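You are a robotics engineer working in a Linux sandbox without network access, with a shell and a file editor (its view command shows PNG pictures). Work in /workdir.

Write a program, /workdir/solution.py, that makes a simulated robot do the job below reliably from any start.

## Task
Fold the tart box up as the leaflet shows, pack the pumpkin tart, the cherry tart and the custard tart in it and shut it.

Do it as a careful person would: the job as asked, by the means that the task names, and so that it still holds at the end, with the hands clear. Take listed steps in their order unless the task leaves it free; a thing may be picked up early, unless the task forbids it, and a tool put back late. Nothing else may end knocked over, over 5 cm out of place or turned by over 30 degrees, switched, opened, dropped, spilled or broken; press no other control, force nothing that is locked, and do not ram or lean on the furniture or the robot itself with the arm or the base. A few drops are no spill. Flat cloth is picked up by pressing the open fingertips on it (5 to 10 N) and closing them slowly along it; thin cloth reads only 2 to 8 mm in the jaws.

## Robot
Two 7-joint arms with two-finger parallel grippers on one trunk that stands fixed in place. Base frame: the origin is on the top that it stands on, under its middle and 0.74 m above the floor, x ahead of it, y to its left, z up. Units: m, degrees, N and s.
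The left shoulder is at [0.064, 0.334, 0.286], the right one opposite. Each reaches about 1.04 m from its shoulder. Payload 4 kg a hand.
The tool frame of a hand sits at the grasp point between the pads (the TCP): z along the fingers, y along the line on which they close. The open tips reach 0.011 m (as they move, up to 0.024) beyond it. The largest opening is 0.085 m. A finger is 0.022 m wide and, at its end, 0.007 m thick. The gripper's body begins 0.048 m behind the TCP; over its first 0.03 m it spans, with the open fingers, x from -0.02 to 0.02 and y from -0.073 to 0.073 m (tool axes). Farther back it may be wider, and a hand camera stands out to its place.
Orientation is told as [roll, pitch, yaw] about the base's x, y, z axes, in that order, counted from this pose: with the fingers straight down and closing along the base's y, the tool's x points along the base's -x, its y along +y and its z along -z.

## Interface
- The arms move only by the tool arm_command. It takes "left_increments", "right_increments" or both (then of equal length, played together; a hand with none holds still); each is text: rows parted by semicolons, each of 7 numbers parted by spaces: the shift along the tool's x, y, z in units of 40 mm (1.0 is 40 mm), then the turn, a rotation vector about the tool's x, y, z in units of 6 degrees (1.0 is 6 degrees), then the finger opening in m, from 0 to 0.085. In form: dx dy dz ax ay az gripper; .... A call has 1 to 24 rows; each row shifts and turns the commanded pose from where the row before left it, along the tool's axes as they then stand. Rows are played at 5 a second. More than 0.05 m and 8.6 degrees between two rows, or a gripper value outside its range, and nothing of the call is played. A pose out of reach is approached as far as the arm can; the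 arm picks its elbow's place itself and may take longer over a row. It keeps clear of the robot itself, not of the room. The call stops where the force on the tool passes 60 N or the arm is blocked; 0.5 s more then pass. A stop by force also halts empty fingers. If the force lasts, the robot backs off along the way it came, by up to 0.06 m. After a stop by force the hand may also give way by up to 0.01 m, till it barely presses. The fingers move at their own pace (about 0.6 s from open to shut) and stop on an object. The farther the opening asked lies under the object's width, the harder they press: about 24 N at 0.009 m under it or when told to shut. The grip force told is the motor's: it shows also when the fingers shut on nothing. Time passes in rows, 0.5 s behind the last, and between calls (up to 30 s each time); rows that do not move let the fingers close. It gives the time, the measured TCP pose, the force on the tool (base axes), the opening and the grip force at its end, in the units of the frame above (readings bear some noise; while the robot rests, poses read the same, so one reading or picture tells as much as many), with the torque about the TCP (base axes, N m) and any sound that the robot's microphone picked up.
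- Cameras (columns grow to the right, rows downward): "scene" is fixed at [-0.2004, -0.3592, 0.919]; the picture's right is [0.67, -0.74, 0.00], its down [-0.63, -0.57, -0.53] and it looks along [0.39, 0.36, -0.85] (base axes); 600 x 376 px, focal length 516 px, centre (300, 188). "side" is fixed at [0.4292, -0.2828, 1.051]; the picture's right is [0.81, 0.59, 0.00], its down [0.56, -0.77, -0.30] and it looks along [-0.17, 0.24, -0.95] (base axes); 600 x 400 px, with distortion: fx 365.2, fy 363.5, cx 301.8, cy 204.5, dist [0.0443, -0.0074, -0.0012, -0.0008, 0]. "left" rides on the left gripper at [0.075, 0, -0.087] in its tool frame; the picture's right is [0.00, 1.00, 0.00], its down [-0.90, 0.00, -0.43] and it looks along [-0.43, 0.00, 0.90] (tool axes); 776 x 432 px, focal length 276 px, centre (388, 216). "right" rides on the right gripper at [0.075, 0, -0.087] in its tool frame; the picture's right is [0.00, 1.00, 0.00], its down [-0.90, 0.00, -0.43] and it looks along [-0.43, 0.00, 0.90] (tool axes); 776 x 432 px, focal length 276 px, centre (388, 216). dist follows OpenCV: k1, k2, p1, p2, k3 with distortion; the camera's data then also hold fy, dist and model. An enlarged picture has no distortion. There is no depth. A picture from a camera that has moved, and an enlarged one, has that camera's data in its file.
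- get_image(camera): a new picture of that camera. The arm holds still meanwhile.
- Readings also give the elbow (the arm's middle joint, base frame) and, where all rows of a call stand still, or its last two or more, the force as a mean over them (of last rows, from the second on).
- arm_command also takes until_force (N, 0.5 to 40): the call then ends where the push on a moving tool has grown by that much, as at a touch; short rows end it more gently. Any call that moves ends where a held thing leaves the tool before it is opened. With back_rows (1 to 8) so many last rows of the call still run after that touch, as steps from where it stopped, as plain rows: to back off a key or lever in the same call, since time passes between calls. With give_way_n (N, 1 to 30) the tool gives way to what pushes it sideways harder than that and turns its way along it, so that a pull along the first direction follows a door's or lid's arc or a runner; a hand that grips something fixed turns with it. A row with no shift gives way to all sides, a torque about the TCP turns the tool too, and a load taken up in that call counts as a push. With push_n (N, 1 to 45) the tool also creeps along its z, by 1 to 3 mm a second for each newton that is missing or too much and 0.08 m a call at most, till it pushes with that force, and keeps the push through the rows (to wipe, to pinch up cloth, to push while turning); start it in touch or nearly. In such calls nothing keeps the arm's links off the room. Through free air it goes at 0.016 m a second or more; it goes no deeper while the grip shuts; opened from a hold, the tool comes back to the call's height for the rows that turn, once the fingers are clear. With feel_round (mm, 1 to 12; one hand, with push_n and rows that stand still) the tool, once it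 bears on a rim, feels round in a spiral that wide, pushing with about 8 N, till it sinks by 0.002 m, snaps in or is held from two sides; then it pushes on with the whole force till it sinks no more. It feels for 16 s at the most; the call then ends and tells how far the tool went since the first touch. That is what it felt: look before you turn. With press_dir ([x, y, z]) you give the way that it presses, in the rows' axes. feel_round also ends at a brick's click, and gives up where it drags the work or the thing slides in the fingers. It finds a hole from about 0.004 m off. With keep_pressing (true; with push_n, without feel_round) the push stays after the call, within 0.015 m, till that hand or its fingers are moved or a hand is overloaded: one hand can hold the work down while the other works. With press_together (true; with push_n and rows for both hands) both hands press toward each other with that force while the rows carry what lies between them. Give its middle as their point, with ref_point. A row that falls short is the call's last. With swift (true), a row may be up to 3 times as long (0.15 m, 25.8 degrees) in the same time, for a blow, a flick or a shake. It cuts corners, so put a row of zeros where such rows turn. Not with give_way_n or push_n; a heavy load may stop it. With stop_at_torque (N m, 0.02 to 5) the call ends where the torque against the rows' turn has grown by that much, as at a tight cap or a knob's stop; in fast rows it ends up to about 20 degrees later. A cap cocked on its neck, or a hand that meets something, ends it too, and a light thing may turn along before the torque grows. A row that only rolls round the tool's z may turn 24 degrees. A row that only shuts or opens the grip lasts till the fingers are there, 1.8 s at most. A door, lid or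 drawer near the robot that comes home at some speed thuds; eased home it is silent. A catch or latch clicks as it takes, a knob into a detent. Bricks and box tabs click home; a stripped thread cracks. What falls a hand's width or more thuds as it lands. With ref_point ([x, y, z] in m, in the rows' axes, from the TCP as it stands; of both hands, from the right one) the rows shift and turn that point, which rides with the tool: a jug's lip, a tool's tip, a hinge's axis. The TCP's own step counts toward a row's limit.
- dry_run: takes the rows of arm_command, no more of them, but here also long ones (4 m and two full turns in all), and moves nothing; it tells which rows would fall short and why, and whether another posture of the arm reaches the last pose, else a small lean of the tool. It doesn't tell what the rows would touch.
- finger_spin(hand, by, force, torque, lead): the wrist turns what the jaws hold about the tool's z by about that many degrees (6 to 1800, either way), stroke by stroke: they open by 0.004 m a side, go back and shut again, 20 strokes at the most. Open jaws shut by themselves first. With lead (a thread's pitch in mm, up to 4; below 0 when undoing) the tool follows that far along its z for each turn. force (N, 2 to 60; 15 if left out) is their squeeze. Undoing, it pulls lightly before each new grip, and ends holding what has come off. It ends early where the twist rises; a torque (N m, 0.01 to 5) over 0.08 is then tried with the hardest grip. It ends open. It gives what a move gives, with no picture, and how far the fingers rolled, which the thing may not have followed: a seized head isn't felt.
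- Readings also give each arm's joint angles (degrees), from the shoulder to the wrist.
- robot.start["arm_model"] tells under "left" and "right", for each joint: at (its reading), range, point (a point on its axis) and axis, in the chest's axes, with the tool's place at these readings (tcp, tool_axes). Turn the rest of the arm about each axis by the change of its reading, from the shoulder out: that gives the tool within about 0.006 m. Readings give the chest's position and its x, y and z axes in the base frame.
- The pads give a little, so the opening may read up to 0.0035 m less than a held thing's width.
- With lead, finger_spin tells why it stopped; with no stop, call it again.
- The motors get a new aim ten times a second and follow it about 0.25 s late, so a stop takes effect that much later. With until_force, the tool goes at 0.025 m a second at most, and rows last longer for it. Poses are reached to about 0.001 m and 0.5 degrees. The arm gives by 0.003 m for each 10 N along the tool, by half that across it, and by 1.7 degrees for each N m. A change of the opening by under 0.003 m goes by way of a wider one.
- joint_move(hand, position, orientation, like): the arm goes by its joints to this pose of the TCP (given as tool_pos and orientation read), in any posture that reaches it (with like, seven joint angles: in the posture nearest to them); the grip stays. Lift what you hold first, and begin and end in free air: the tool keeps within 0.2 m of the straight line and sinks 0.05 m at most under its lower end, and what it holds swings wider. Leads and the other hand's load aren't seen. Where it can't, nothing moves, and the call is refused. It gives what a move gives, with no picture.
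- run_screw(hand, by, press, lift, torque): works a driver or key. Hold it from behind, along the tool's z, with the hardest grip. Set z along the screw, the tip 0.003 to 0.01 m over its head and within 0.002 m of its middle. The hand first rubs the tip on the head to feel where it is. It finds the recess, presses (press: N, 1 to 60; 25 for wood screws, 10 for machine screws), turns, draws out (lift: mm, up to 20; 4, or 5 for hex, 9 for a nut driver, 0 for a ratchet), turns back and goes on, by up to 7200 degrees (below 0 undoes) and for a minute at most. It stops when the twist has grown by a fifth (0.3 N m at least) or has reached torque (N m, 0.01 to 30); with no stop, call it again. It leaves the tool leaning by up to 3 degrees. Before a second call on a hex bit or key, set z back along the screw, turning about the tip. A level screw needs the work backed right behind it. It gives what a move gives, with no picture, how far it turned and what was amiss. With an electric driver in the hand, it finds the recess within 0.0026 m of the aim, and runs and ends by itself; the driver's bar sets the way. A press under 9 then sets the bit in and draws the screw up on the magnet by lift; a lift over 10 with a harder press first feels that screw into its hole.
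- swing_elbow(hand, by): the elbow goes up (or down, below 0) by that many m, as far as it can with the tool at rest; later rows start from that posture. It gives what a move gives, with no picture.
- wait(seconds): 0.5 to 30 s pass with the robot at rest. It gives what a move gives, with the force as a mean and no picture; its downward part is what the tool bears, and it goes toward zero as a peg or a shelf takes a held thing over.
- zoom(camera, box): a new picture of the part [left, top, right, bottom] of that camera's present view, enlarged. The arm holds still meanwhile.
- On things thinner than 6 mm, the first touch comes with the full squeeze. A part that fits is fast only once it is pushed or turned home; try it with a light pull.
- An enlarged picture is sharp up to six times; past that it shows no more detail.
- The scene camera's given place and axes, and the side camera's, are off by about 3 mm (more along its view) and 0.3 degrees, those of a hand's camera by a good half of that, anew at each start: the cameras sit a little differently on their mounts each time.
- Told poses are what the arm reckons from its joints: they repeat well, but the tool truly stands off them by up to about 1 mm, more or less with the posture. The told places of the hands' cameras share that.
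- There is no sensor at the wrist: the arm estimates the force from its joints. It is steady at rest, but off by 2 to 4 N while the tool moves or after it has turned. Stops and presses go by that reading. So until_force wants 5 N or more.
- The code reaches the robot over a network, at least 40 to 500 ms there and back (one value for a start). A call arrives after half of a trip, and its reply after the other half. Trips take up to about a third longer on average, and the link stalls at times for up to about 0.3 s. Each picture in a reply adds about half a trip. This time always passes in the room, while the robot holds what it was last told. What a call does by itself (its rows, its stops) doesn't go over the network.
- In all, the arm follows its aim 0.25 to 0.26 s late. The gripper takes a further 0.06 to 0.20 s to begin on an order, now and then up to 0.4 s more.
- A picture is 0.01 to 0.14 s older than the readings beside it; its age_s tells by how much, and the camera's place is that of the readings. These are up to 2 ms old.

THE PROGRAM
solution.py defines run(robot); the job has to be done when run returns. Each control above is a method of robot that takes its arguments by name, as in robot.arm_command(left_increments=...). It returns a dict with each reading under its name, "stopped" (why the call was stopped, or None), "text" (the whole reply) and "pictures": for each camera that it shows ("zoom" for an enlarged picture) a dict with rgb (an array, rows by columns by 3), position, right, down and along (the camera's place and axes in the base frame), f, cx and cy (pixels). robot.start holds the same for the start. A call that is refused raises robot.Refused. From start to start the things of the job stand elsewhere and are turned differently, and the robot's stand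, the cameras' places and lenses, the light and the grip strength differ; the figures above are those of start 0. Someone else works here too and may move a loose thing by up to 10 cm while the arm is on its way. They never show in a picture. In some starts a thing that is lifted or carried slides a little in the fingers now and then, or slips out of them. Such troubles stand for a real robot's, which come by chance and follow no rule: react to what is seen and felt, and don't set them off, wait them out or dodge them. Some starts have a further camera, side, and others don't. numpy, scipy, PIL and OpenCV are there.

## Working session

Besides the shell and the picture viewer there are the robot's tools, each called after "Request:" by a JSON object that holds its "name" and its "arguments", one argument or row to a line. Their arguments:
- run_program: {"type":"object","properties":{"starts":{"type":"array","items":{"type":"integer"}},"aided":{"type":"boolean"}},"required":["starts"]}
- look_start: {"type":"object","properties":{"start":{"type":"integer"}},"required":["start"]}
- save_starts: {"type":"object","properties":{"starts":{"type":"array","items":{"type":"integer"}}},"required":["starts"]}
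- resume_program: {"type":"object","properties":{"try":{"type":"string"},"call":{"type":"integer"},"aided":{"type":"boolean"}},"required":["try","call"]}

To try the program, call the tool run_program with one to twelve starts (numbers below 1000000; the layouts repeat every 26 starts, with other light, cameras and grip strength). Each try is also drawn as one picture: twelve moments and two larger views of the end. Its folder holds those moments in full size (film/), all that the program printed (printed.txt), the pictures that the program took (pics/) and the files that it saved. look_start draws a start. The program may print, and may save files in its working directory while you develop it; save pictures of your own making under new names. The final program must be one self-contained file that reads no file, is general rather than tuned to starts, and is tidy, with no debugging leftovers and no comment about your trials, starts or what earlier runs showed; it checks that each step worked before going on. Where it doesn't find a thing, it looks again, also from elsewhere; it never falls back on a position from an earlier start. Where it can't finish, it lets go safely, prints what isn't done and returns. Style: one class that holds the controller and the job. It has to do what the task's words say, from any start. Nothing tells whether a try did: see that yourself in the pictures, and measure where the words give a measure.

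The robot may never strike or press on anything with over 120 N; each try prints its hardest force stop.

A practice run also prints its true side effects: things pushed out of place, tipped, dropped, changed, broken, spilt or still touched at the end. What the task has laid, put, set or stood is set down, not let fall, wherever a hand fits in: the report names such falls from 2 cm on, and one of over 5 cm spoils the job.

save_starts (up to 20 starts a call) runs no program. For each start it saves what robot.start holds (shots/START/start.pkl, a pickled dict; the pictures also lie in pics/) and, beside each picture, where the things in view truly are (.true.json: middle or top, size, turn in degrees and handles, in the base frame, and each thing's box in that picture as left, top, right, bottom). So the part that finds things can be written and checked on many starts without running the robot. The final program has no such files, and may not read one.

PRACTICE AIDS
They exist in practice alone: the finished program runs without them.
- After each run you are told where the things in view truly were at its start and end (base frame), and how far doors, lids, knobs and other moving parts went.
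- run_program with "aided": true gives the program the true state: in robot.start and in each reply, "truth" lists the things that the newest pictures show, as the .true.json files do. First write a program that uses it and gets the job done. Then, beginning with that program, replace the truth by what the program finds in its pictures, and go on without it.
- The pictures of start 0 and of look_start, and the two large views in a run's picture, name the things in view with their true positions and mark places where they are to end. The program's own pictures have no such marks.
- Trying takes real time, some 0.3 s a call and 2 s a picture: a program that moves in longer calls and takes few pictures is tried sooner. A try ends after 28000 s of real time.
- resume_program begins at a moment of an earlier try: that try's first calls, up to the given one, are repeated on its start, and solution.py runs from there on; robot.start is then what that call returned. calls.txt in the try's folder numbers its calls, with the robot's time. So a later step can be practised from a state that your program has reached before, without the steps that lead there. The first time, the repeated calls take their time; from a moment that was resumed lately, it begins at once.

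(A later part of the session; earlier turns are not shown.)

```bash
cd /workdir; cat src/b_ctl.py; cat src/d_see.py
```

```text
class TartBoxPacker:
    """The controller and the job."""

    def __init__(self, robot):
        self.robot = robot
        self.state = dict(robot.start)
        chest = np.array(self.state['chest position'])
        self.shoulder = {hand: (chest + np.array(robot.start['arm_model'][hand]['point'][0]) * (1, 1, 0)) * 1000
                         for hand in HANDS}
        self.mount_error = np.zeros(12)
        self.mount_information = np.diag(np.tile([2.0, 2.0, 4.0, 0.2, 0.2, 0.2], 2) ** -2.0)
        self.card_tint = {hand: np.array([0.01, 0.22]) for hand in HANDS}

    def reading(self, hand, name):
        return np.array(self.state[f'{hand}_{name}'], float)

    def measured(self, hand):
        axes = Rotation.from_euler('xyz', self.reading(hand, 'orientation'), degrees=True).as_matrix() @ FINGERS_DOWN
        return Place(self.reading(hand, 'tool_pos') * 1000, axes,
                     float(np.clip(self.reading(hand, 'grip_width') * 1000, 0, 85)))

    # ================================================================ pictures

    def snap(self, hand):
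        """A picture from a hand's camera, with the robot's own parts masked."""
        return self.to_view(hand, self.call('get_image', camera=hand)['pictures'][hand])

    def to_view(self, hand, picture):
        colour = cv2.cvtColor(np.asarray(picture['rgb'], np.float32) / 255, cv2.COLOR_RGB2Lab)
        view = View(hand, colour, None, np.array(picture['position']) * 1000,
                    np.array([picture['right'], picture['down'], picture['along']], float),
                    float(picture['f']), np.array([picture['cx'], picture['cy']]) - 0.5)
        return view._replace(clear=self.not_robot(view))

    def not_robot(self, view):
        """The mask of the pixels that show no part of the robot."""
        rows, columns = view.colour.shape[:2]
        v, u = np.mgrid[1.5:rows:4, 1.5:columns:4]
        rays = unit(np.dstack([u - view.centre[0], v - view.centre[1], np.full_like(u, view.focal)]) @ view.axes)
        hidden = np.zeros(u.shape, bool)
        rods = [(np.array(a, float), np.array(b, float), radius) for a, b, radius in MAST]
        for hand in HANDS:
            place, shoulder = self.measured(hand), self.shoulder[hand]
            elbow, wrist = self.reading(hand, 'elbow') * 1000, place.point - place.axes[:, 2] * WRIST
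            rods += [(shoulder * (1, 1, 0), shoulder, 50), (shoulder, elbow, 52), (elbow, wrist, 48)]
            blocks = hand_blocks(place.grip)
            if hand == view.hand:
                blocks = blocks[:-2]
            else:
                rods.append((wrist, place.point - place.axes[:, 2] * 140, 50))
            start, slope = (view.origin - place.point) @ place.axes, 1 / (rays @ place.axes + 1e-9)
            for low, high in blocks:
                one, two = (low - start) * slope, (high - start) * slope
                hidden |= np.maximum(np.minimum(one, two).max(-1), 0) < np.maximum(one, two).min(-1)
        for a, b, radius in rods:
            hidden |= segment_gap(view.origin, view.origin + rays * 1500, a, b) < radius
        hidden = cv2.dilate(hidden.astype(np.uint8), np.ones((3, 3), np.uint8))
        return 1 - cv2.resize(hidden, (columns, rows), interpolation=cv2.INTER_NEAREST)

    def camera(self, view):
        """The camera's place and axes, corrected by what is known of its mounting error."""
        error = self.mount_error[6 * HANDS.index(view.hand):][:6]
        axes = Rotation.from_rotvec(np.radians(error[3:])).as_matrix() @ view.axes
        return view.origin - error[:3] @ axes, axes

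    def project(self, view, points):
        origin, axes = self.camera(view)
        seen = (points - origin) @ axes.T
        return view.centre + view.focal * seen[..., :2] / np.maximum(seen[..., 2:], 1.0)

    @staticmethod
    def sample(image, pixels):
        """The image's values at sub-pixel places; zero outside it."""
        flat = np.clip(pixels, -9, 9999).reshape(len(pixels), -1, 2).astype(np.float32)
        values = cv2.remap(image, flat, None, cv2.INTER_LINEAR)
        return values.reshape(pixels.shape[:-1] + image.shape[2:])

    def from_above(self, view, image, height, corner=MAP_CORNER, cell=MAP_CELL, shape=MAP_SHAPE):
        """An image of this view laid onto the level plane at this height, and where it is valid."""
        origin, axes = self.camera(view)
        lens = np.array([[view.focal, 0, view.centre[0]], [0, view.focal, view.centre[1]], [0, 0, 1]])
        plane = np.column_stack([[0, cell, 0], [cell, 0, 0], np.array([*corner, height]) - origin])
        warp = lens @ axes @ plane
        laid, valid = (cv2.warpPerspective(one, warp, shape[::-1], flags=cv2.INTER_LINEAR | cv2.WARP_INVERSE_MAP)
                       for one in (image, view.clear))
        in_front = np.add.outer(warp[2, 1] * np.arange(shape[0]), warp[2, 0] * np.arange(shape[1])) + warp[2, 2] > 30
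        return laid, cv2.erode(valid * in_front, np.ones((3, 3), np.uint8)).astype(np.float32)

    # ================================================================ seeing the box

    def edges_in(self, view, pose, folds):
        """The card's edge samples that this view shows."""
        frames = list(panel_frames(folds).values())
        spin, shift = (np.array([frame[i] for frame in frames]) for i in (0, 1))
        origin, axes = self.camera(view)
        eyes = np.einsum('pji,pj->pi', spin, in_box(origin, pose) - shift)
        inner_face = eyes[EDGE_PANEL, 2] > CARD / 2
        bend = np.array([folds[name] for name in CREASES] + [0.0])[EDGE_CREASE]
        corner = CARD / 2 * np.tan(np.radians(np.clip(bend, 0, 100)) / 2) * np.where(inner_face, -1, 0.7)
        flat = EDGE_POINT + EDGE_NORMAL * corner[:, None] + np.outer(inner_face, UP * CARD)
        sight = unit(eyes[EDGE_PANEL] - flat)
        cut_face = (EDGE_CREASE < 0) & ((sight * EDGE_NORMAL).sum(1) > 0.05)
        shown = cut_face | (((EDGE_CREASE < 0) | (bend > 40)) & (np.abs(sight[:, 2]) > 0.15))
        spins = spin[EDGE_PANEL]
        points = np.einsum('nij,nj->ni', spins, flat) + shift[EDGE_PANEL]
        normals = np.einsum('nij,nj->ni', spins, EDGE_NORMAL)
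        for index, (_, corners) in enumerate(PANELS.values()):
            target = (points - np.where(cut_face, 0.0, 2.5)[:, None] * normals - shift[index]) @ spin[index]
            share = (CARD / 2 - eyes[index, 2]) / (target[:, 2] - eyes[index, 2] + 1e-9)
            crossing = eyes[index] + (target - eyes[index]) * share[:, None]
            shown &= (EDGE_PANEL == index) | (share < 0) | (share > 1) | (outside_by(corners, crossing) > 1.0)
        through = spins[:, :, 2] * np.where(inner_face, -CARD, CARD)[:, None] * cut_face[:, None]
        pixel, along, out, back = (self.project(view, placed(points + step, pose))
                                   for step in (0, np.cross(normals, spins[:, :, 2]), normals + through, through))
        across = unit((along - pixel)[:, ::-1] * (1, -1))
        across *= np.sign((across * (out - pixel)).sum(1, keepdims=True))
        for offset in (-4, 4):
            shown &= self.sample(view.clear, pixel + offset * across) > 0
        points = placed(points, pose)
        scale = view.focal / np.maximum((points - origin) @ axes[2], 1.0)
        band = ((back - pixel) * across).sum(1)
        return Edges(np.flatnonzero(shown), *(one[shown] for one in (points, pixel, across, scale, band)))

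    def edge_strength(self, view, edges, reach):
        """Pixel offsets across each edge, and how much the picture looks like that edge at each."""
        count = int(np.ceil(2 * np.clip(reach * np.median(edges.scale), 1.0, 40)))
        width = np.clip(np.round(2 * edges.band), 3, 24).astype(int)[:, None]
        steps = (np.arange(-count - 4, count + width.max() + 4) + 0.5) / 2
        tangent = edges.across[:, ::-1] * (1, -1) * edges.scale[:, None]
        line = edges.pixel[:, None] + steps[None, :, None] * edges.across[:, None]
        profile = sum(self.sample(view.colour, line + slide * tangent[:, None]) for slide in (-2, -1, 0, 1, 2)) / 5
        total = np.pad(np.cumsum(profile, 1), ((0, 0), (1, 0), (0, 0)))
        rows, at = np.arange(len(width))[:, None], np.arange(2 * count + 1)[None] + 4
        inside, band, beyond = ((total[rows, end] - total[rows, start]) / (end - start)[..., None]
                                for start, end in ((at - 3, at), (at, at + width), (at + width, at + width + 3)))
        paleness = np.array([1.0, -1.0, 0.0])
        dark_band = (inside - band) @ paleness + 0.5 * np.clip((beyond - band) @ paleness, 0, None)
        step = np.linalg.norm((inside - band) * (0.7, 1.4, 1.4), axis=-1)
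        contrast = np.where(edges.band[:, None] > 0.8, np.clip(dark_band, 0, None), step)
        strength = contrast / (contrast + 12) * (0.25 + 0.75 * self.cardness(view.hand, inside))
        return np.arange(-count, count + 1) / 2, strength

    def cardness(self, hand, colour):
        """How much a colour is the card's, whatever the brightness."""
        tint = colour[..., 1:] / (colour[..., :1] + 16)
        return np.exp(-(((tint - self.card_tint[hand]) / (0.09, 0.13)) ** 2).sum(-1))

    def match_edges(self, view, edges, reach):
        """For each edge the pixel offset at which it is seen, and the strength there."""
        offsets, strength = self.edge_strength(view, edges, reach)
        span = np.maximum(reach * edges.scale, 1.5)[:, None]
        best = np.argmax((strength * np.exp(-0.5 * (offsets / span) ** 2))[:, 1:-1], 1) + 1
        left, peak, right = (strength[np.arange(len(best)), best + i] for i in (-1, 0, 1))
        nudge = np.clip((right - left) / np.maximum(2 * (2 * peak - left - right), 1e-4), -1, 1)
        return offsets[best] + nudge / 2, peak

    def fit_box(self, views, pose, folds, slack, reaches, learn=False):
        """Fits the box pose, its folds (within `slack`) and the cameras' mounting errors to the views.

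        Returns the pose, the folds, the share of edges that agree, and the pose's uncertainty in mm.
        """
        creases, mounts = slice(3, 3 + len(CREASES)), slice(3 + len(CREASES), 15 + len(CREASES))
        size = mounts.stop + 3 * len(views)
        known_error, pose = self.mount_error.copy(), np.array(pose, float)
        start = np.r_[pose, [folds[name] for name in CREASES], known_error, np.zeros(3 * len(views))]
        spread = np.r_[30, 30, 10, [slack[name] for name in CREASES], np.full(12, np.inf), [0.5] * 3 * len(views)]
        prior = np.diag(1 / spread ** 2)
        prior[mounts, mounts] = self.mount_information
        state = start.copy()
        for reach in reaches:
            information, pull, agree, count = prior.copy(), prior @ (start - state), 0.0, 0
            frames = panel_frames(folds)
            pivots = placed([frames[n][0] @ CREASE_LINES[n][0] + frames[n][1] for n in CREASES], pose)
            hinges = np.array([frames[n][0] @ CREASE_LINES[n][1] for n in CREASES]) @ turn(UP, pose[2]).T
            for number, view in enumerate(views):
                own = slice(mounts.stop + 3 * number, mounts.stop + 3 * number + 3)
                view = view._replace(origin=view.origin - state[own])
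                edges = self.edges_in(view, pose, folds)
                if len(edges.index) < 10:
                    continue
                offset, strength = self.match_edges(view, edges, reach)
                origin, axes = self.camera(view)
                seen = (edges.point - origin) @ axes.T
                # The edge's shift in mm for a shift of its point, in the camera's and in the base's axes.
                lens = np.column_stack([edges.across, -(edges.across * seen[:, :2]).sum(1) / seen[:, 2]])
                base = lens @ axes
                slope = np.zeros((len(offset), size))
                slope[:, :2], slope[:, own] = base[:, :2], base
                slope[:, 2] = np.radians(np.cross(edges.point - pose * (1, 1, 0), base)[:, 2])
                slope[:, creases] = CARRIES[EDGE_PANEL[edges.index]] * np.radians(
                    (np.cross(hinges, edges.point[:, None] - pivots) * base[:, None]).sum(-1))
                first = mounts.start + 6 * HANDS.index(view.hand)
                slope[:, first:first + 6] = np.hstack([lens, np.radians(np.cross(seen, lens))])
                miss = offset / edges.scale
                noise = 0.6 + 0.7 / edges.scale
                weight = (np.clip(strength / 0.35, 0, 1) ** 2 * np.where(EDGE_CREASE[edges.index] < 0, 1.0, 0.25)
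                          / (1 + (miss / (0.3 * reach + 0.3 / edges.scale)) ** 2) ** 2 / noise ** 2 / 2)
                information += slope.T @ (slope * weight[:, None])
                pull += slope.T @ (weight * miss)
                cut = EDGE_CREASE[edges.index] < 0
                agree += (cut & (strength > 0.15) & (np.abs(miss) < 0.6 + 0.6 / edges.scale)).sum()
                count += cut.sum()
            state += np.linalg.solve(information, pull)
            pose, folds = state[:3].copy(), dict(zip(CREASES, state[creases]))
            self.mount_error = state[mounts].copy()
        covariance = np.linalg.inv(information)
        agreement = agree / max(count, 60)
        if learn and agreement > 0.55:
            self.mount_information = np.linalg.inv(covariance[mounts, mounts])
        else:
            self.mount_error = known_error
        doubt = np.sqrt(covariance[0, 0] + covariance[1, 1] + covariance[2, 2] * np.radians(120) ** 2)
        return pose, folds, agreement, doubt

    def scan_folds(self, views, pose, folds, ranges):
        """The folds with the named creases set to those of their angles at which the edges show best."""
        moving = CARRIES[:, [CREASES.index(name) for name in ranges]].any(1)
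        best = (-1.0, folds)
        for angles in itertools.product(*ranges.values()):
            trial, total, count = {**folds, **dict(zip(ranges, angles))}, 0.0, 0
            for view in views:
                edges = self.edges_in(view, pose, trial)
                keep = moving[EDGE_PANEL[edges.index]] & (EDGE_CREASE[edges.index] < 0)
                if keep.any():
                    total += self.edge_strength(view, Edges(*(one[keep] for one in edges)), 1.6)[1].max(1).sum()
                    count += keep.sum()
            best = max(best, (total / (count + 8), trial), key=lambda pair: pair[0])
        return best[1], best[0]

    def search_box(self, views, folds, centre, half, yaws):
        """The likeliest poses of the box, folded like this, within `half` of `centre`."""
        cut = EDGE_CREASE < 0
        frames = list(panel_frames(folds).values())
        spin, shift = (np.array([frame[i] for frame in frames])[EDGE_PANEL[cut]] for i in (0, 1))
        points = np.einsum('nij,nj->ni', spin, EDGE_POINT[cut] + UP * CARD / 2) + shift
        tangents = np.einsum('nij,nj->ni', spin, np.cross(EDGE_NORMAL[cut], UP))
        level = np.abs(tangents[:, 2]) < 0.3
        return self.sweep(views, points[level], bearing(tangents[level]) + 90, centre, half, yaws)

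    def sweep(self, views, points, normals, centre, half, yaws):
        """The poses at which a shape's level edges (points, bearings of their normals) show best."""
        cell, bins = 2.0, 8
        margin = np.linalg.norm(points[:, :2], axis=1).max() + 10
        levels, level_of = np.unique(np.round((points[:, 2] - 2) / 8) * 8 + 2, return_inverse=True)
        corner = np.asarray(centre, float) - half - margin
        shape = tuple(2 * np.ceil((np.asarray(half) + margin) / cell).astype(int))
        maps = []
        for level in levels:
            total, seen = np.zeros((bins, shape[0] // 2, shape[1] // 2), np.float32), 0.6
            for view in views:
                laid, valid = self.from_above(view, view.colour, level, corner, cell, shape)
                laid = cv2.GaussianBlur(laid, (0, 0), 0.8) * np.float32([0.7, 1.4, 1.4])
                dx, dy = np.gradient(laid, axis=(0, 1))
                xx, xy, yy = ((p * q).sum(-1) for p, q in ((dx, dx), (dx, dy), (dy, dy)))
                for k, angle in enumerate(np.arange(bins) * 2 * np.pi / bins):
                    aligned = ((xx - yy) * np.cos(angle) + 2 * xy * np.sin(angle)) / (xx + yy + 6) * valid
                    total[k] += cv2.dilate(aligned.astype(np.float32), np.ones((3, 3), np.uint8))[::2, ::2]
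                seen = seen + valid[::2, ::2]
            maps.append(total / seen)
        rows, columns = (np.asarray(half) / cell).astype(int)
        scores = np.zeros((len(yaws), rows, columns), np.float32)
        for score, yaw in zip(scores, yaws):
            cells = np.round((placed(points, (margin, margin, yaw))[:, :2]) / (2 * cell)).astype(int)
            kinds = np.round((normals + yaw) * bins / 180).astype(int) % bins
            for (row, column), kind, level in zip(cells, kinds, level_of):
                score += maps[level][kind, row:row + rows, column:column + columns]
        peaks = np.argwhere(scores == ndimage.maximum_filter(scores, 7))
        peaks = peaks[np.argsort(-scores[tuple(peaks.T)])[:4]]
        return [np.array([*(corner + margin + 2 * cell * peak[1:]), yaws[peak[0]]]) for peak in peaks]

    def learn_tint(self, views, pose):
        """Takes the card's tint for each camera from the flat blank."""
        spots = placed([(x, y, CARD) for x in range(-70, 71, 20) for y in range(-150, 280, 20)], pose)
        for hand in HANDS:
            colours = np.vstack([self.sample(view.colour, pixels)[self.sample(view.clear, pixels) > 0]
                                 for view in views if view.hand == hand for pixels in [self.project(view, spots)]])
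            if len(colours) > 30:
                self.card_tint[hand] = np.median(colours[:, 1:] / (colours[:, :1] + 16), 0)

    # ================================================================ seeing the room and the tarts

    def agreement_at(self, views, height, corner=MAP_CORNER, cell=MAP_CELL, shape=MAP_SHAPE):
        """How well the views' textures agree on a level plane: high where a surface truly lies there."""
        textures, seen = [], 0
        for view in views:
            laid, valid = self.from_above(view, np.log(cv2.GaussianBlur(view.colour[..., 0], (0, 0), 0.9) + 10),
                                          height, corner, cell, shape)
            valid = cv2.erode(valid, np.ones((5, 5), np.uint8))
            fine = laid - cv2.GaussianBlur(laid, (0, 0), 2.5)
            textures.append(valid * fine / np.sqrt(cv2.blur(fine * fine, (7, 7)) + 0.005 ** 2))
            seen = seen + valid
        pairs = sum(textures) ** 2 - sum(one * one for one in textures)
        return cv2.blur(pairs, (9, 9)) / (cv2.blur(seen * (seen - 1), (9, 9)) + 0.8)
```

```bash
cd /workdir; cat dev/lib.py dev/ops.py dev/s1.py dev/mk.sh
```

```text
import numpy as np, cv2, time
from scipy.spatial.transform import Rotation as Rot, Slerp
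from PIL import Image
np.set_printoptions(precision=4, suppress=True, linewidth=200)
R0=np.diag([-1.,1.,-1.])
def rpy(r,p,y): return Rot.from_euler('xyz',[r,p,y],degrees=True).as_matrix()@R0
def to_rpy(R): return Rot.from_matrix(R@R0).as_euler('xyz',degrees=True)
def rot(axis,deg):
    a=np.array(axis,float); return Rot.from_rotvec(a/np.linalg.norm(a)*np.radians(deg)).as_matrix()
def unit(v): v=np.array(v,float); return v/np.linalg.norm(v)
def frame(z,x):
    z=unit(z); x=np.array(x,float); x=unit(x-z*(x@z)); return np.column_stack([x,np.cross(z,x),z])
HANDS=('left','right')
class Dev:
    def __init__(s,robot):
        s.robot=robot; s.r=dict(robot.start); s.T={}; s.n=0; s.model=robot.start.get('arm_model') or ARM_MODEL
        s.take(robot.start)
        s.cmd={h:s.pose(h) for h in HANDS}
        s.grip={h:min(.085,max(0,s.r[h+'_grip_width'])) for h in HANDS}
        for h in HANDS:
            if s.grip[h]<0.003: s.grip[h]=0
    def take(s,r):
        s.r.update(r)
        if r.get('truth'):
            for t in r['truth']: s.T[t['name'].replace('tart box ','')]=dict(t,at=s.r['time'])
        return r
    def pose(s,h): return np.array(s.r[h+'_tool_pos'],float),rpy(*s.r[h+'_orientation'])
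    def sync(s):
        for h in HANDS: s.cmd[h]=s.pose(h)
    def plan(s,paths,step=0.04,turn=8.0):
        # paths: {hand:[(p,R,g),...]} equal lengths
        n=len(next(iter(paths.values()))); out={h:[] for h in paths}
        cur={h:s.cmd[h]+(s.grip[h],) for h in paths}
        for i in range(n):
            k=1; tg={}
            for h in paths:
                w=paths[h][i]; p,R=w[0],w[1]; g=w[2] if len(w)>2 and w[2] is not None else cur[h][2]
                p=cur[h][0] if p is None else np.array(p,float); R=cur[h][1] if R is None else R
                tg[h]=(p,R,g)
                k=max(k,int(np.ceil(np.linalg.norm(p-cur[h][0])/step-1e-6)),int(np.ceil(np.degrees(Rot.from_matrix(cur[h][1].T@R).magnitude())/turn-1e-6)))
            for h in paths:
                p,R,g=tg[h]; rv=Rot.from_matrix(cur[h][1].T@R).as_rotvec()
                for j in range(1,k+1):
                    out[h].append((cur[h][0]+(p-cur[h][0])*j/k,cur[h][1]@Rot.from_rotvec(rv*j/k).as_matrix(),g))
                cur[h]=tg[h]
        return out
    def rows(s,h,ws):
        p,R=s.cmd[h]; o=[]
        for q,Q,g in ws:
            o.append(' '.join('%.5f'%v for v in [*(R.T@(q-p)/0.04),*(np.degrees(Rot.from_matrix(R.T@Q).as_rotvec())/6),g])); p,R=q,Q
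        return ';'.join(o)
    def move(s,step=0.04,turn=8.0,quiet=True,tag='',left=None,right=None,**kw):
        paths={h:v for h,v in (('left',left),('right',right)) if v is not None}
        pl=s.plan(paths,step,turn); n=len(next(iter(pl.values())))
        i=0; again=0
        while i<n:
            r=s.take(s.robot.arm_command(**{h+'_increments':s.rows(h,pl[h][i:i+24]) for h in pl},**kw)); s.n+=1
            for h in pl:
                w=pl[h][i:i+24][-1]; s.cmd[h]=w[:2]; s.grip[h]=w[2]
            ex=[l.replace('the force on the tool changed by as much as was asked','TOUCH').split('; the commanded pose')[0] for l in extra(r)]
            if not quiet or [l for l in ex if 'TOUCH' not in l]:
                print(f'#{s.n} {tag}',*ex,*[s.brief(h) for h in pl])
            if r['stopped'] or kw.get('push_n') or kw.get('give_way_n') or 'out of reach' in r['text']:
                for h in pl: s.cmd[h]=s.pose(h)
                if 'out of reach' in r['text'] or 'blocked' in r['text']: raise RuntimeError('short')
                if r['stopped'] and 'left the tool' in r['stopped'] and again<4:
                    again+=1; h=next(iter(pl)); k=i+int(np.argmin([np.linalg.norm(w[0]-s.cmd[h][0]) for w in pl[h][i:i+24]]))
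                    rest={h:pl[h][k:] for h in pl}; pl=s.plan(rest,step,turn); n=len(pl[h]); i=0; continue
                if r['stopped']: return r
            i+=24
        return r
    def go(s,h,*ws,**kw): return s.move(**{h:list(ws)},**kw)
    def brief(s,h):
        p,R=s.pose(h); e=(p-s.cmd[h][0])*1000
        return f'| {h[0]} z={p[2]*1000:.1f} err={np.round(e,1)} {np.degrees(Rot.from_matrix(R.T@s.cmd[h][1]).magnitude()):.1f}d F={s.r[h+"_force"]} w={s.r[h+"_grip_width"]*1000:.1f}'
    def call(s,name,**kw):
        r=s.take(getattr(s.robot,name)(**kw)); s.n+=1; return r
    def pic(s,cam,name=None):
        r=s.call('get_image',camera=cam); P=r['pictures'][cam]
        if name: Image.fromarray(P['rgb']).save(name+'.png')
        return P
    def zoom_at(s,cam,P,pt,half,name=None):
        u=proj(P,pt); d=(np.array(pt)-P['position'])@P['along']; hw=half*P['f']/d; H,W=P['rgb'].shape[:2]; hh=hw*H/W
        b=[max(0,u[0]-hw),max(0,u[1]-hh),min(W,u[0]+hw),min(H,u[1]+hh)]
        r=s.call('zoom',camera=cam,box=[float(x) for x in b]); Z=r['pictures']['zoom']
        if name: Image.fromarray(Z['rgb']).save(name+'.png')
        return Z
    def angles(s):
        now=s.r['time']
        if not hasattr(s,'was'): s.was={}
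        o=[]
        for n,t in sorted(s.T.items()):
            if 'now' in t and now-t['at']<1.5 and abs(t['now']-s.was.get(n,0))>=.9:
                s.was[n]=t['now']; o.append(f"{n.replace('left ','L').replace('right ','R').replace(' ','_')}={t['now']:.0f}")
        return ' '.join(o)
    def box(s):
        b=s.T['tart box']; a=b['yaw']
        return np.array([*b['centre'][:2],0.]),rot([0,0,1],a)
def proj(P,X):
    d=np.array(X,float)-P['position']; z=d@P['along']
    return np.stack([P['cx']+P['f']*(d@P['right'])/z,P['cy']+P.get('fy',P['f'])*(d@P['down'])/z],-1)
class Kin:
    def __init__(k,model,chest):
        k.q0=np.radians(model['at']); k.pt=np.array(model['point'])+chest; k.ax=np.array(model['axis']); k.ax/=np.linalg.norm(k.ax,axis=1)[:,None]
        k.tcp=np.array(model['tcp'])+chest; k.Rt=np.array(model['tool_axes']).T; k.lim=np.radians(model['range'])
    def fk(k,q):
        R=np.eye(3); t=np.zeros(3); P=[];A=[]
        for i in range(7):
            P.append(R@k.pt[i]+t); A.append(R@k.ax[i])
            Q=cv2.Rodrigues(k.ax[i]*(q[i]-k.q0[i]))[0]
            t=t+R@(k.pt[i]-Q@k.pt[i]); R=R@Q
        return R@k.tcp+t,R@k.Rt,np.array(P),np.array(A)
    def ik(k,p,R,q,up=0.5,it=60,side=np.zeros(3)):
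        q=np.array(q,float)
        for _ in range(it):
            x,Q,P,A=k.fk(q); e=np.r_[p-x,0.3*Rot.from_matrix(R@Q.T).as_rotvec()]
            J=np.vstack([np.cross(A,x-P).T,0.3*A.T]); Jp=J.T@np.linalg.inv(J@J.T+1e-5*np.eye(6))
            g=np.zeros(7); g[:3]=np.cross(A[:3],P[3]-P[:3])@(np.array([0,0,1.])+side)
            dq=Jp@e+up*4*(g-Jp@J@g); dq*=min(1,.4/max(1e-9,abs(dq).max())); q=q+dq
        q=(q+np.pi)%(2*np.pi)-np.pi
        return q,np.linalg.norm(e)
def jmove(d,h,p,R,side=(0,0,0)):
    K=Kin(d.model[h],np.array([0,0,.2858])); q=np.radians(d.r[h+'_joint angles'])
    q,e=K.ik(np.array(p,float),R,q,side=np.array(side,float))
    r=d.call('joint_move',hand=h,position=[float(v) for v in p],orientation=[float(v) for v in to_rpy(R)],like=[float(v) for v in np.degrees(q)])
    d.cmd[h]=(np.array(p,float),R)
    if extra(r): print(f'#{d.n} jmove',h,np.round(r[h+'_joint angles']),*extra(r))
    return r
def extra(r): return [l for l in r['text'].split('\n') if not l.startswith(('left_','right_','chest','time','left joints','right joints','stops so'))]
import builtins,pickle,os
_LOG=open('log.txt','w')
def print(*a,**k): builtins.print(*a,**k,file=_LOG,flush=True)
ARM_MODEL={'left': {'at': [41.82, 19.03, -2.4, 88.7, 0.87, 72.15, 135.64], 'range': [[-175.0, 175.0], [-126.0, 126.0], [-175.0, 175.0], [2.0, 145.0], [-175.0, 175.0], [-117.0, 117.0], [-175.0, 175.0]], 'point': [[0.06, 0.33, -0.1283], [0.0636, 0.334, 0.0], [0.119, 0.293, 0.1989], [0.1656, 0.2427, 0.3979], [0.3032, 0.0994, 0.3346], [0.3753, 0.0287, 0.3023], [0.3755, 0.0284, 0.1349]], 'axis': [[0.0, 0.0, -1.0], [0.6668, 0.7453, 0.0], [0.243, -0.2174, 0.9453], [0.6957, 0.7182, -0.0137], [0.6813, -0.6658, -0.3042], [0.6991, 0.715, 0.0008], [0.0023, -0.0011, -1.0]], 'slides': [False, False, False, False, False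, False, False], 'tcp': [0.3759, 0.0282, -0.0072], 'tool_axes': [[-1.0, -0.0001, -0.0023], [-0.0001, 1.0, -0.0011], [0.0023, -0.0011, -1.0]]}, 'right': {'at': [-34.44, 22.48, -50.6, 101.87, 19.11, 64.68, 157.66], 'range': [[-175.0, 175.0], [-126.0, 126.0], [-175.0, 175.0], [2.0, 145.0], [-175.0, 175.0], [-117.0, 117.0], [-175.0, 175.0]], 'point': [[0.06, -0.33, -0.1283], [0.057, -0.3344, 0.0], [0.1197, -0.3852, 0.1944], [0.1846, -0.4248, 0.3907], [0.3574, -0.3473, 0.3034], [0.4459, -0.3107, 0.2581], [0.4459, -0.3106, 0.0907]], 'axis': [[0.0, 0.0, 1.0], [0.5656, 0.8247, 0.0], [-0.3154, 0.2163, -0.924], [-0.2298, 0.9273, 0.2955], [-0.8362, -0.3435, 0.4276], [-0.3802, 0.9249, -0.0004], [-0.0002, 0.0004, 1.0]], 'slides': [False, False, False, False, False, False, False], 'tcp': [0.4459, -0.3107, -0.0514], 'tool_axes': [[-1.0, -0.0001, -0.0002], [-0.0001, 1.0, -0.0004], [0.0002, -0.0004, -1.0]]}}
def tip(w): return 0.011+np.sqrt(.05705**2-(w/2-.005)**2)-.043
def tcp(pt,R,off): return np.array(pt,float)-R@np.array(off,float)
def state(d,tag=''):
    b=d.T['tart box']; print('   ',tag,'box',b['centre'],b['yaw'],'tilt',b['tilt'],d.angles())
Z=np.array([0,0,1.]); OT=np.array([0,0,tip(0)])
class Ops(Dev):
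    def look(s):
        s.pic('scene'); s.upd()
    def upd(s):
        T=s.T; b=T['tart box']; s.c=np.array([*b['centre'][:2],0.]); a=np.radians(b['yaw'])
        num=0;den=0
        for n,l in (('left side',(-84,0)),('right side',(84,0)),('front wall',(0,-76.5)),('back wall',(0,76.5))):
            if n in T and T[n]['at']==b['at']:
                v=np.array(T[n]['pivot'][:2])-s.c[:2]; e=np.arctan2(v[1],v[0])-np.arctan2(l[1],l[0])-a; num+=(e+np.pi)%(2*np.pi)-np.pi; den+=1
        a+=num/(den+1); s.B=rot(Z,np.degrees(a)); s.X=s.B[:,0]; s.Y=s.B[:,1]
    def W(s,x,y,z): return s.c+s.B@np.array([x,y,z],float)/1000
    def L(s,p): return s.B.T@(p-s.c)*1000
    def Rv(s,deg,lean=(0,0)):
        # vertical tool, camera towards box-frame azimuth deg
        a=np.radians(deg); return frame(-Z-s.B@np.array([*lean,0.]),s.B@[np.cos(a),np.sin(a),0])
    def up(s,h,z=.16):
        p,R=s.cmd[h]
        if p[2]<z: s.go(h,(np.array([p[0],p[1],z]),R))
    def hover(s,h,pt,R,z=.15,side=(0,0,0)):
        s.up(h); jmove(s,h,tcp([pt[0],pt[1],z],R,OT),R,side)
    def park(s,h):
        s.up(h); sg=1 if h=='left' else -1; jmove(s,h,[.38,.27*sg,.3],frame(-Z,[1,0,0]))
    def hold(s,h,x,y,R,force=45,z=3):
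        s.hover(h,s.W(x,y,0),R)
        s.go(h,(tcp(s.W(x,y,z+8),R,OT),R,0),(None,None))
        s.go(h,(tcp(s.W(x,y,z-8),R,OT),R,0),until_force=8)
        s.go(h,(None,None),(None,None),(None,None),push_n=force,keep_pressing=True)
    def log(s,h,tag):
        p,Q=s.pose(h); e=s.L(p+Q@OT); F=s.B.T@s.r[h+'_force']; b=s.T['tart box']
        print(f'#{s.n}',tag,'tip %.1f %.1f %.1f F %.1f %.1f %.1f'%(*e,*F),s.angles(),b['centre'],b['yaw'],b['tilt'])
    def fold(s,h,R,o,n,r,peak,wait,pre=13,rr=None):
        # flat flap: hinge point o (box mm), outward dir n, width r
        o=np.array([*o,0.]); n=np.array([*n,0.]); nw=s.B@n
        face=-nw*(.011 if abs(R[:,0]@nw)>.7 else .006)
        def at(u,z): return (tcp(s.W(*(o+n*u+Z*z)),R,OT)-face,R,0)
        s.hover(h,s.W(*(o+n*(r+18))),R)
        s.go(h,at(r+7,8),(None,None)); s.go(h,at(r+7,-6),until_force=6)
        z0=s.L(s.cmd[h][0]+R@OT)[2]+.1
        s.go(h,at(r,z0),at(r-pre,z0),step=.006); s.log(h,'pre')
        arc=lambda a:at(r*np.cos(np.radians(a))-pre*np.cos(np.radians(a*1.5)),z0+r*np.sin(np.radians(a)))
        s.go(h,*[arc(a) for a in (5,10,15,20,25,30,35,40)],step=.005); s.log(h,'40')
        s.go(h,arc(45),at(r*.75,r*.8),at(r+6,r*.8),step=.01); s.log(h,'off')
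        return at
    def side(s,h,sx,y,R,wait=15):
        at=s.fold(h,R,(84*sx,y),(sx,0),41.2,0,0)
        s.go(h,at(47,2),at(38,2),at(30,8),at(20,16),at(8,22),at(-5,23),at(-15,21),at(-23,19),step=.006); s.log(h,'over')
        s.call('wait',seconds=wait); s.log(h,'held')
        s.go(h,at(-15,25),at(20,25),step=.015); s.log(h,'rel')
    def ear(s,h,sx,sy,R,peak=150,wait=12,rho=28,z=14):
        def at(a,gap=0):
            a=np.radians(a); t=np.array([-sx*np.sin(a),sy*np.cos(a),0]); n=np.array([sx*np.cos(a),sy*np.sin(a),0]); nw=s.B@n
            hh=11*abs(nw@R[:,0])+13*abs(nw@R[:,1])
            return (tcp(s.W(*(np.array([sx*86,sy*73.3,z])+rho*t+(hh+1.5+gap)*n)),R,OT),R,0)
        s.hover(h,at(0,14)[0],R)
        s.go(h,at(0,14))
        s.go(h,*[at(a) for a in np.arange(0,peak+1,10)],step=.012); s.log(h,'ear peak')
        s.call('wait',seconds=wait)
        s.go(h,*[at(a) for a in np.arange(peak,70,-15)]); s.up(h); s.log(h,'ear rel')
    def drag(s,h,c1,yaw1,at=(0,0),az=0,force=20):
        R=s.Rv(az); o=[0,0,tip(.085)]
        s.hover(h,s.W(*at,0),R)
        s.go(h,(tcp(s.W(*at,11),R,o),R,.085),(None,None)); s.go(h,(tcp(s.W(*at,-6),R,o),R,.085),until_force=8)
        s.go(h,(None,None),(None,None),push_n=force)
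        B1=rot(Z,yaw1); p,R=s.cmd[h]; D=B1@s.B.T
        s.go(h,(np.array([*c1,0])+D@(p-s.c),D@R),push_n=force,step=.01,turn=4,quiet=False)
        s.up(h); s.look(); s.log(h,'dragged')
    def reach(s,h,pt,R,rmin=.262):
        S=np.array([.06,.33 if h=='left' else -.33,0]); v=pt-R[:,2]*.333-S; v[2]=0; dd=np.linalg.norm(v)
        if dd>=rmin: return R
        return frame(R[:,2]-v/dd*(rmin-dd)/.333,R[:,0])
    def ear2(s,h,sx,sy,R,peak=160,rho=28,z=14):
        def at(a,gap=0,z=z):
            a=np.radians(a); t=np.array([-sx*np.sin(a),sy*np.cos(a),0]); n=np.array([sx*np.cos(a),sy*np.sin(a),0]); nw=s.B@n
            hh=11*abs(nw@R[:,0])+13*abs(nw@R[:,1]); p=s.W(*(np.array([sx*86,sy*73.3,z])+rho*t+(hh+1.5+gap)*n)); Q=s.reach(h,p,R)
            return (tcp(p,Q,OT),Q,0)
        s.up(h); jmove(s,h,*at(0,14,70)[:2])
        s.go(h,at(0,14),*[at(a) for a in np.arange(0,peak+1,20)],at(peak),at(peak),at(peak),step=.02); s.log(h,'ear peak')
        s.go(h,*[at(a) for a in (140,115,90)],at(85,0,100)); s.log(h,'ear rel')
    def chain(s):
        a=np.radians(np.cumsum([s.T[n]['now'] for n in ('front wall','wall top','inner wall')]))
        L=np.array([41.3,6.7,39.5]); return -76.5-(L*np.cos(a)).sum(),1.5+(L*np.sin(a)).sum()
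    def snap(s,name,cam='scene',at=(0,0,20),half=.16):
        if not hasattr(s,'P'): s.P={}
        if cam not in s.P or cam in HANDS: s.P[cam]=s.pic(cam)
        s.zoom_at(cam,s.P[cam],s.W(*at),half,name)
    def T_(s,x,y,z,R,g=0): return (tcp(s.W(x,y,z),R,OT),R,g)
    def rise(s,*hs,z=.11):
        s.move(**{h:[(np.array([*s.cmd[h][0][:2],max(z,s.cmd[h][0][2]+.02)]),None)] for h in hs})
        for h in hs: s.cmd[h]=s.pose(h)
    def press(s,h,x,y,R,force=45,z=3,g=0,keep=True):
        o=[0,0,tip(g)]
        s.go(h,(tcp(s.W(x,y,z+7),R,o),R,g)); s.go(h,(tcp(s.W(x,y,z-8),R,o),R,g),until_force=8)
        s.go(h,(None,None),(None,None),(None,None),push_n=force,keep_pressing=keep)
    def flap(s,h,R,o,n,r,peak,wait,pre=13):
        o=np.array([*o,0.]); n=np.array([*n,0.])
        def at(u,z): return s.T_(*(o+n*(u+11)+Z*z),R)
        s.go(h,at(r+6,6)); s.go(h,at(r+6,-6),until_force=6)
        z0=s.L(s.cmd[h][0]+R@OT)[2]+.1
        arc=lambda a:at(r*np.cos(np.radians(a))-pre*np.cos(np.radians(a*1.5)),z0+r*np.sin(np.radians(a)))
        s.go(h,at(r-2,z0),at(r-pre+4,z0),*[arc(a) for a in (0,0,7,14,21,28,35,42)]); s.log(h,'42')
        s.go(h,at(r*.8,r*.6),at(r+5,r*.5),at(r+5,1.5),at(r,1.5)); s.log(h,'off')
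        k=r/41.2; rho=.6*r+1; a=np.radians(peak-4)
        s.go(h,*[at(u*k-2,z*k) for u,z in ((36,2),(30,7),(25,12),(20,16),(8,22),(-5,23),(-14,21))],at(rho*np.cos(a)-4.5,rho*np.sin(a)-.5),step=.008); s.log(h,'over')
        s.call('wait',seconds=wait); s.log(h,'held')
        s.go(h,at(-12*k,25*k),at(20,25*k)); s.log(h,'rel')
    def carry(s,h,x,y,az,poses,z=12):
        R=s.Rv(az)
        s.go(h,s.T_(x,y,70,R,.03),s.T_(x,y,z,R,.03),(None,None,0),(None,None),(None,None),quiet=False)
        p,R=s.cmd[h]; l=s.B.T@(p-s.c); Rl=s.B.T@R; ws=[]
        y0=np.degrees(np.arctan2(s.B[1,0],s.B[0,0])); piv=np.array([0,.06,0]); c0=s.c+s.B@piv
        for c1,y1 in poses:
            c1=np.array([*c1,0]); n=int(max(abs(y1-y0)/8,np.linalg.norm(c1-c0)/.02))+1
            for t in np.arange(1,n+1)/n:
                B=rot(Z,y0+(y1-y0)*t); ws.append((c0+(c1-c0)*t+B@(l-piv),B@Rl))
            c0,y0=c1,y1
        s.go(h,*ws,quiet=False); s.go(h,(None,None,.03),(None,None),(None,None)); s.rise(h); s.look(); s.log(h,'carried')
def run(robot):
    t0=time.time(); d=Ops(robot); views=[]
    def V(h,x,y,az,ln=.25):
        s=1 if h=='left' else -1; a=np.radians(az*s); hv=np.array([np.cos(a),np.sin(a),0])
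        return np.array([x,y*s,.345]),frame(-Z+ln*hv,hv)
    order=sorted(HANDS,key=lambda h:d.r[h+'_tool_pos'][1]*(1 if h=='left' else -1))
    for h in order+order:
        if h in views: continue
        p,R=V(h,.36,.22,90); s=1 if h=='left' else -1
        try:
            r=d.call('joint_move',hand=h,position=[float(v) for v in p],orientation=[float(v) for v in to_rpy(R)],like=[32,0,0,90,0,80,-120]); views.append(h); d.cmd[h]=(p,R)
            print(h,r['time'],np.round(r[h+'_joint angles']),r[h+'_elbow'],extra(r))
        except robot.Refused as e: print('refused',h,e)
    views=[]
    def grab():
        for c in HANDS:
            P=d.pic(c); views.append(dict(P,cam=c,r={k:v for k,v in d.r.items() if k.startswith(('left_','right_','time'))}))
        print(d.r['time'],*[(np.round(d.r[h+'_joint angles']),d.r[h+'_elbow']) for h in HANDS])
    grab()
    d.move(turn=8.4,**{h:[V(h,.38,.19,45),V(h,.38,.16,0)] for h in HANDS}); grab()
    d.move(turn=8.4,**{h:[V(h,.38,.16,-45),V(h,.34,.16,-90)] for h in HANDS}); grab()
    P=d.pic('scene'); views.append(dict(P,cam='scene',r={k:v for k,v in d.r.items() if k.startswith(('left_','right_','time'))}))
    pickle.dump(dict(views=views,T=d.T),open('survey.pkl','wb')); print('real',t0%10000,time.time()%10000,'sim',d.r['time'])
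#!/bin/bash
cd /workdir; cat "$@" > solution.py; python3 -m py_compile solution.py
```

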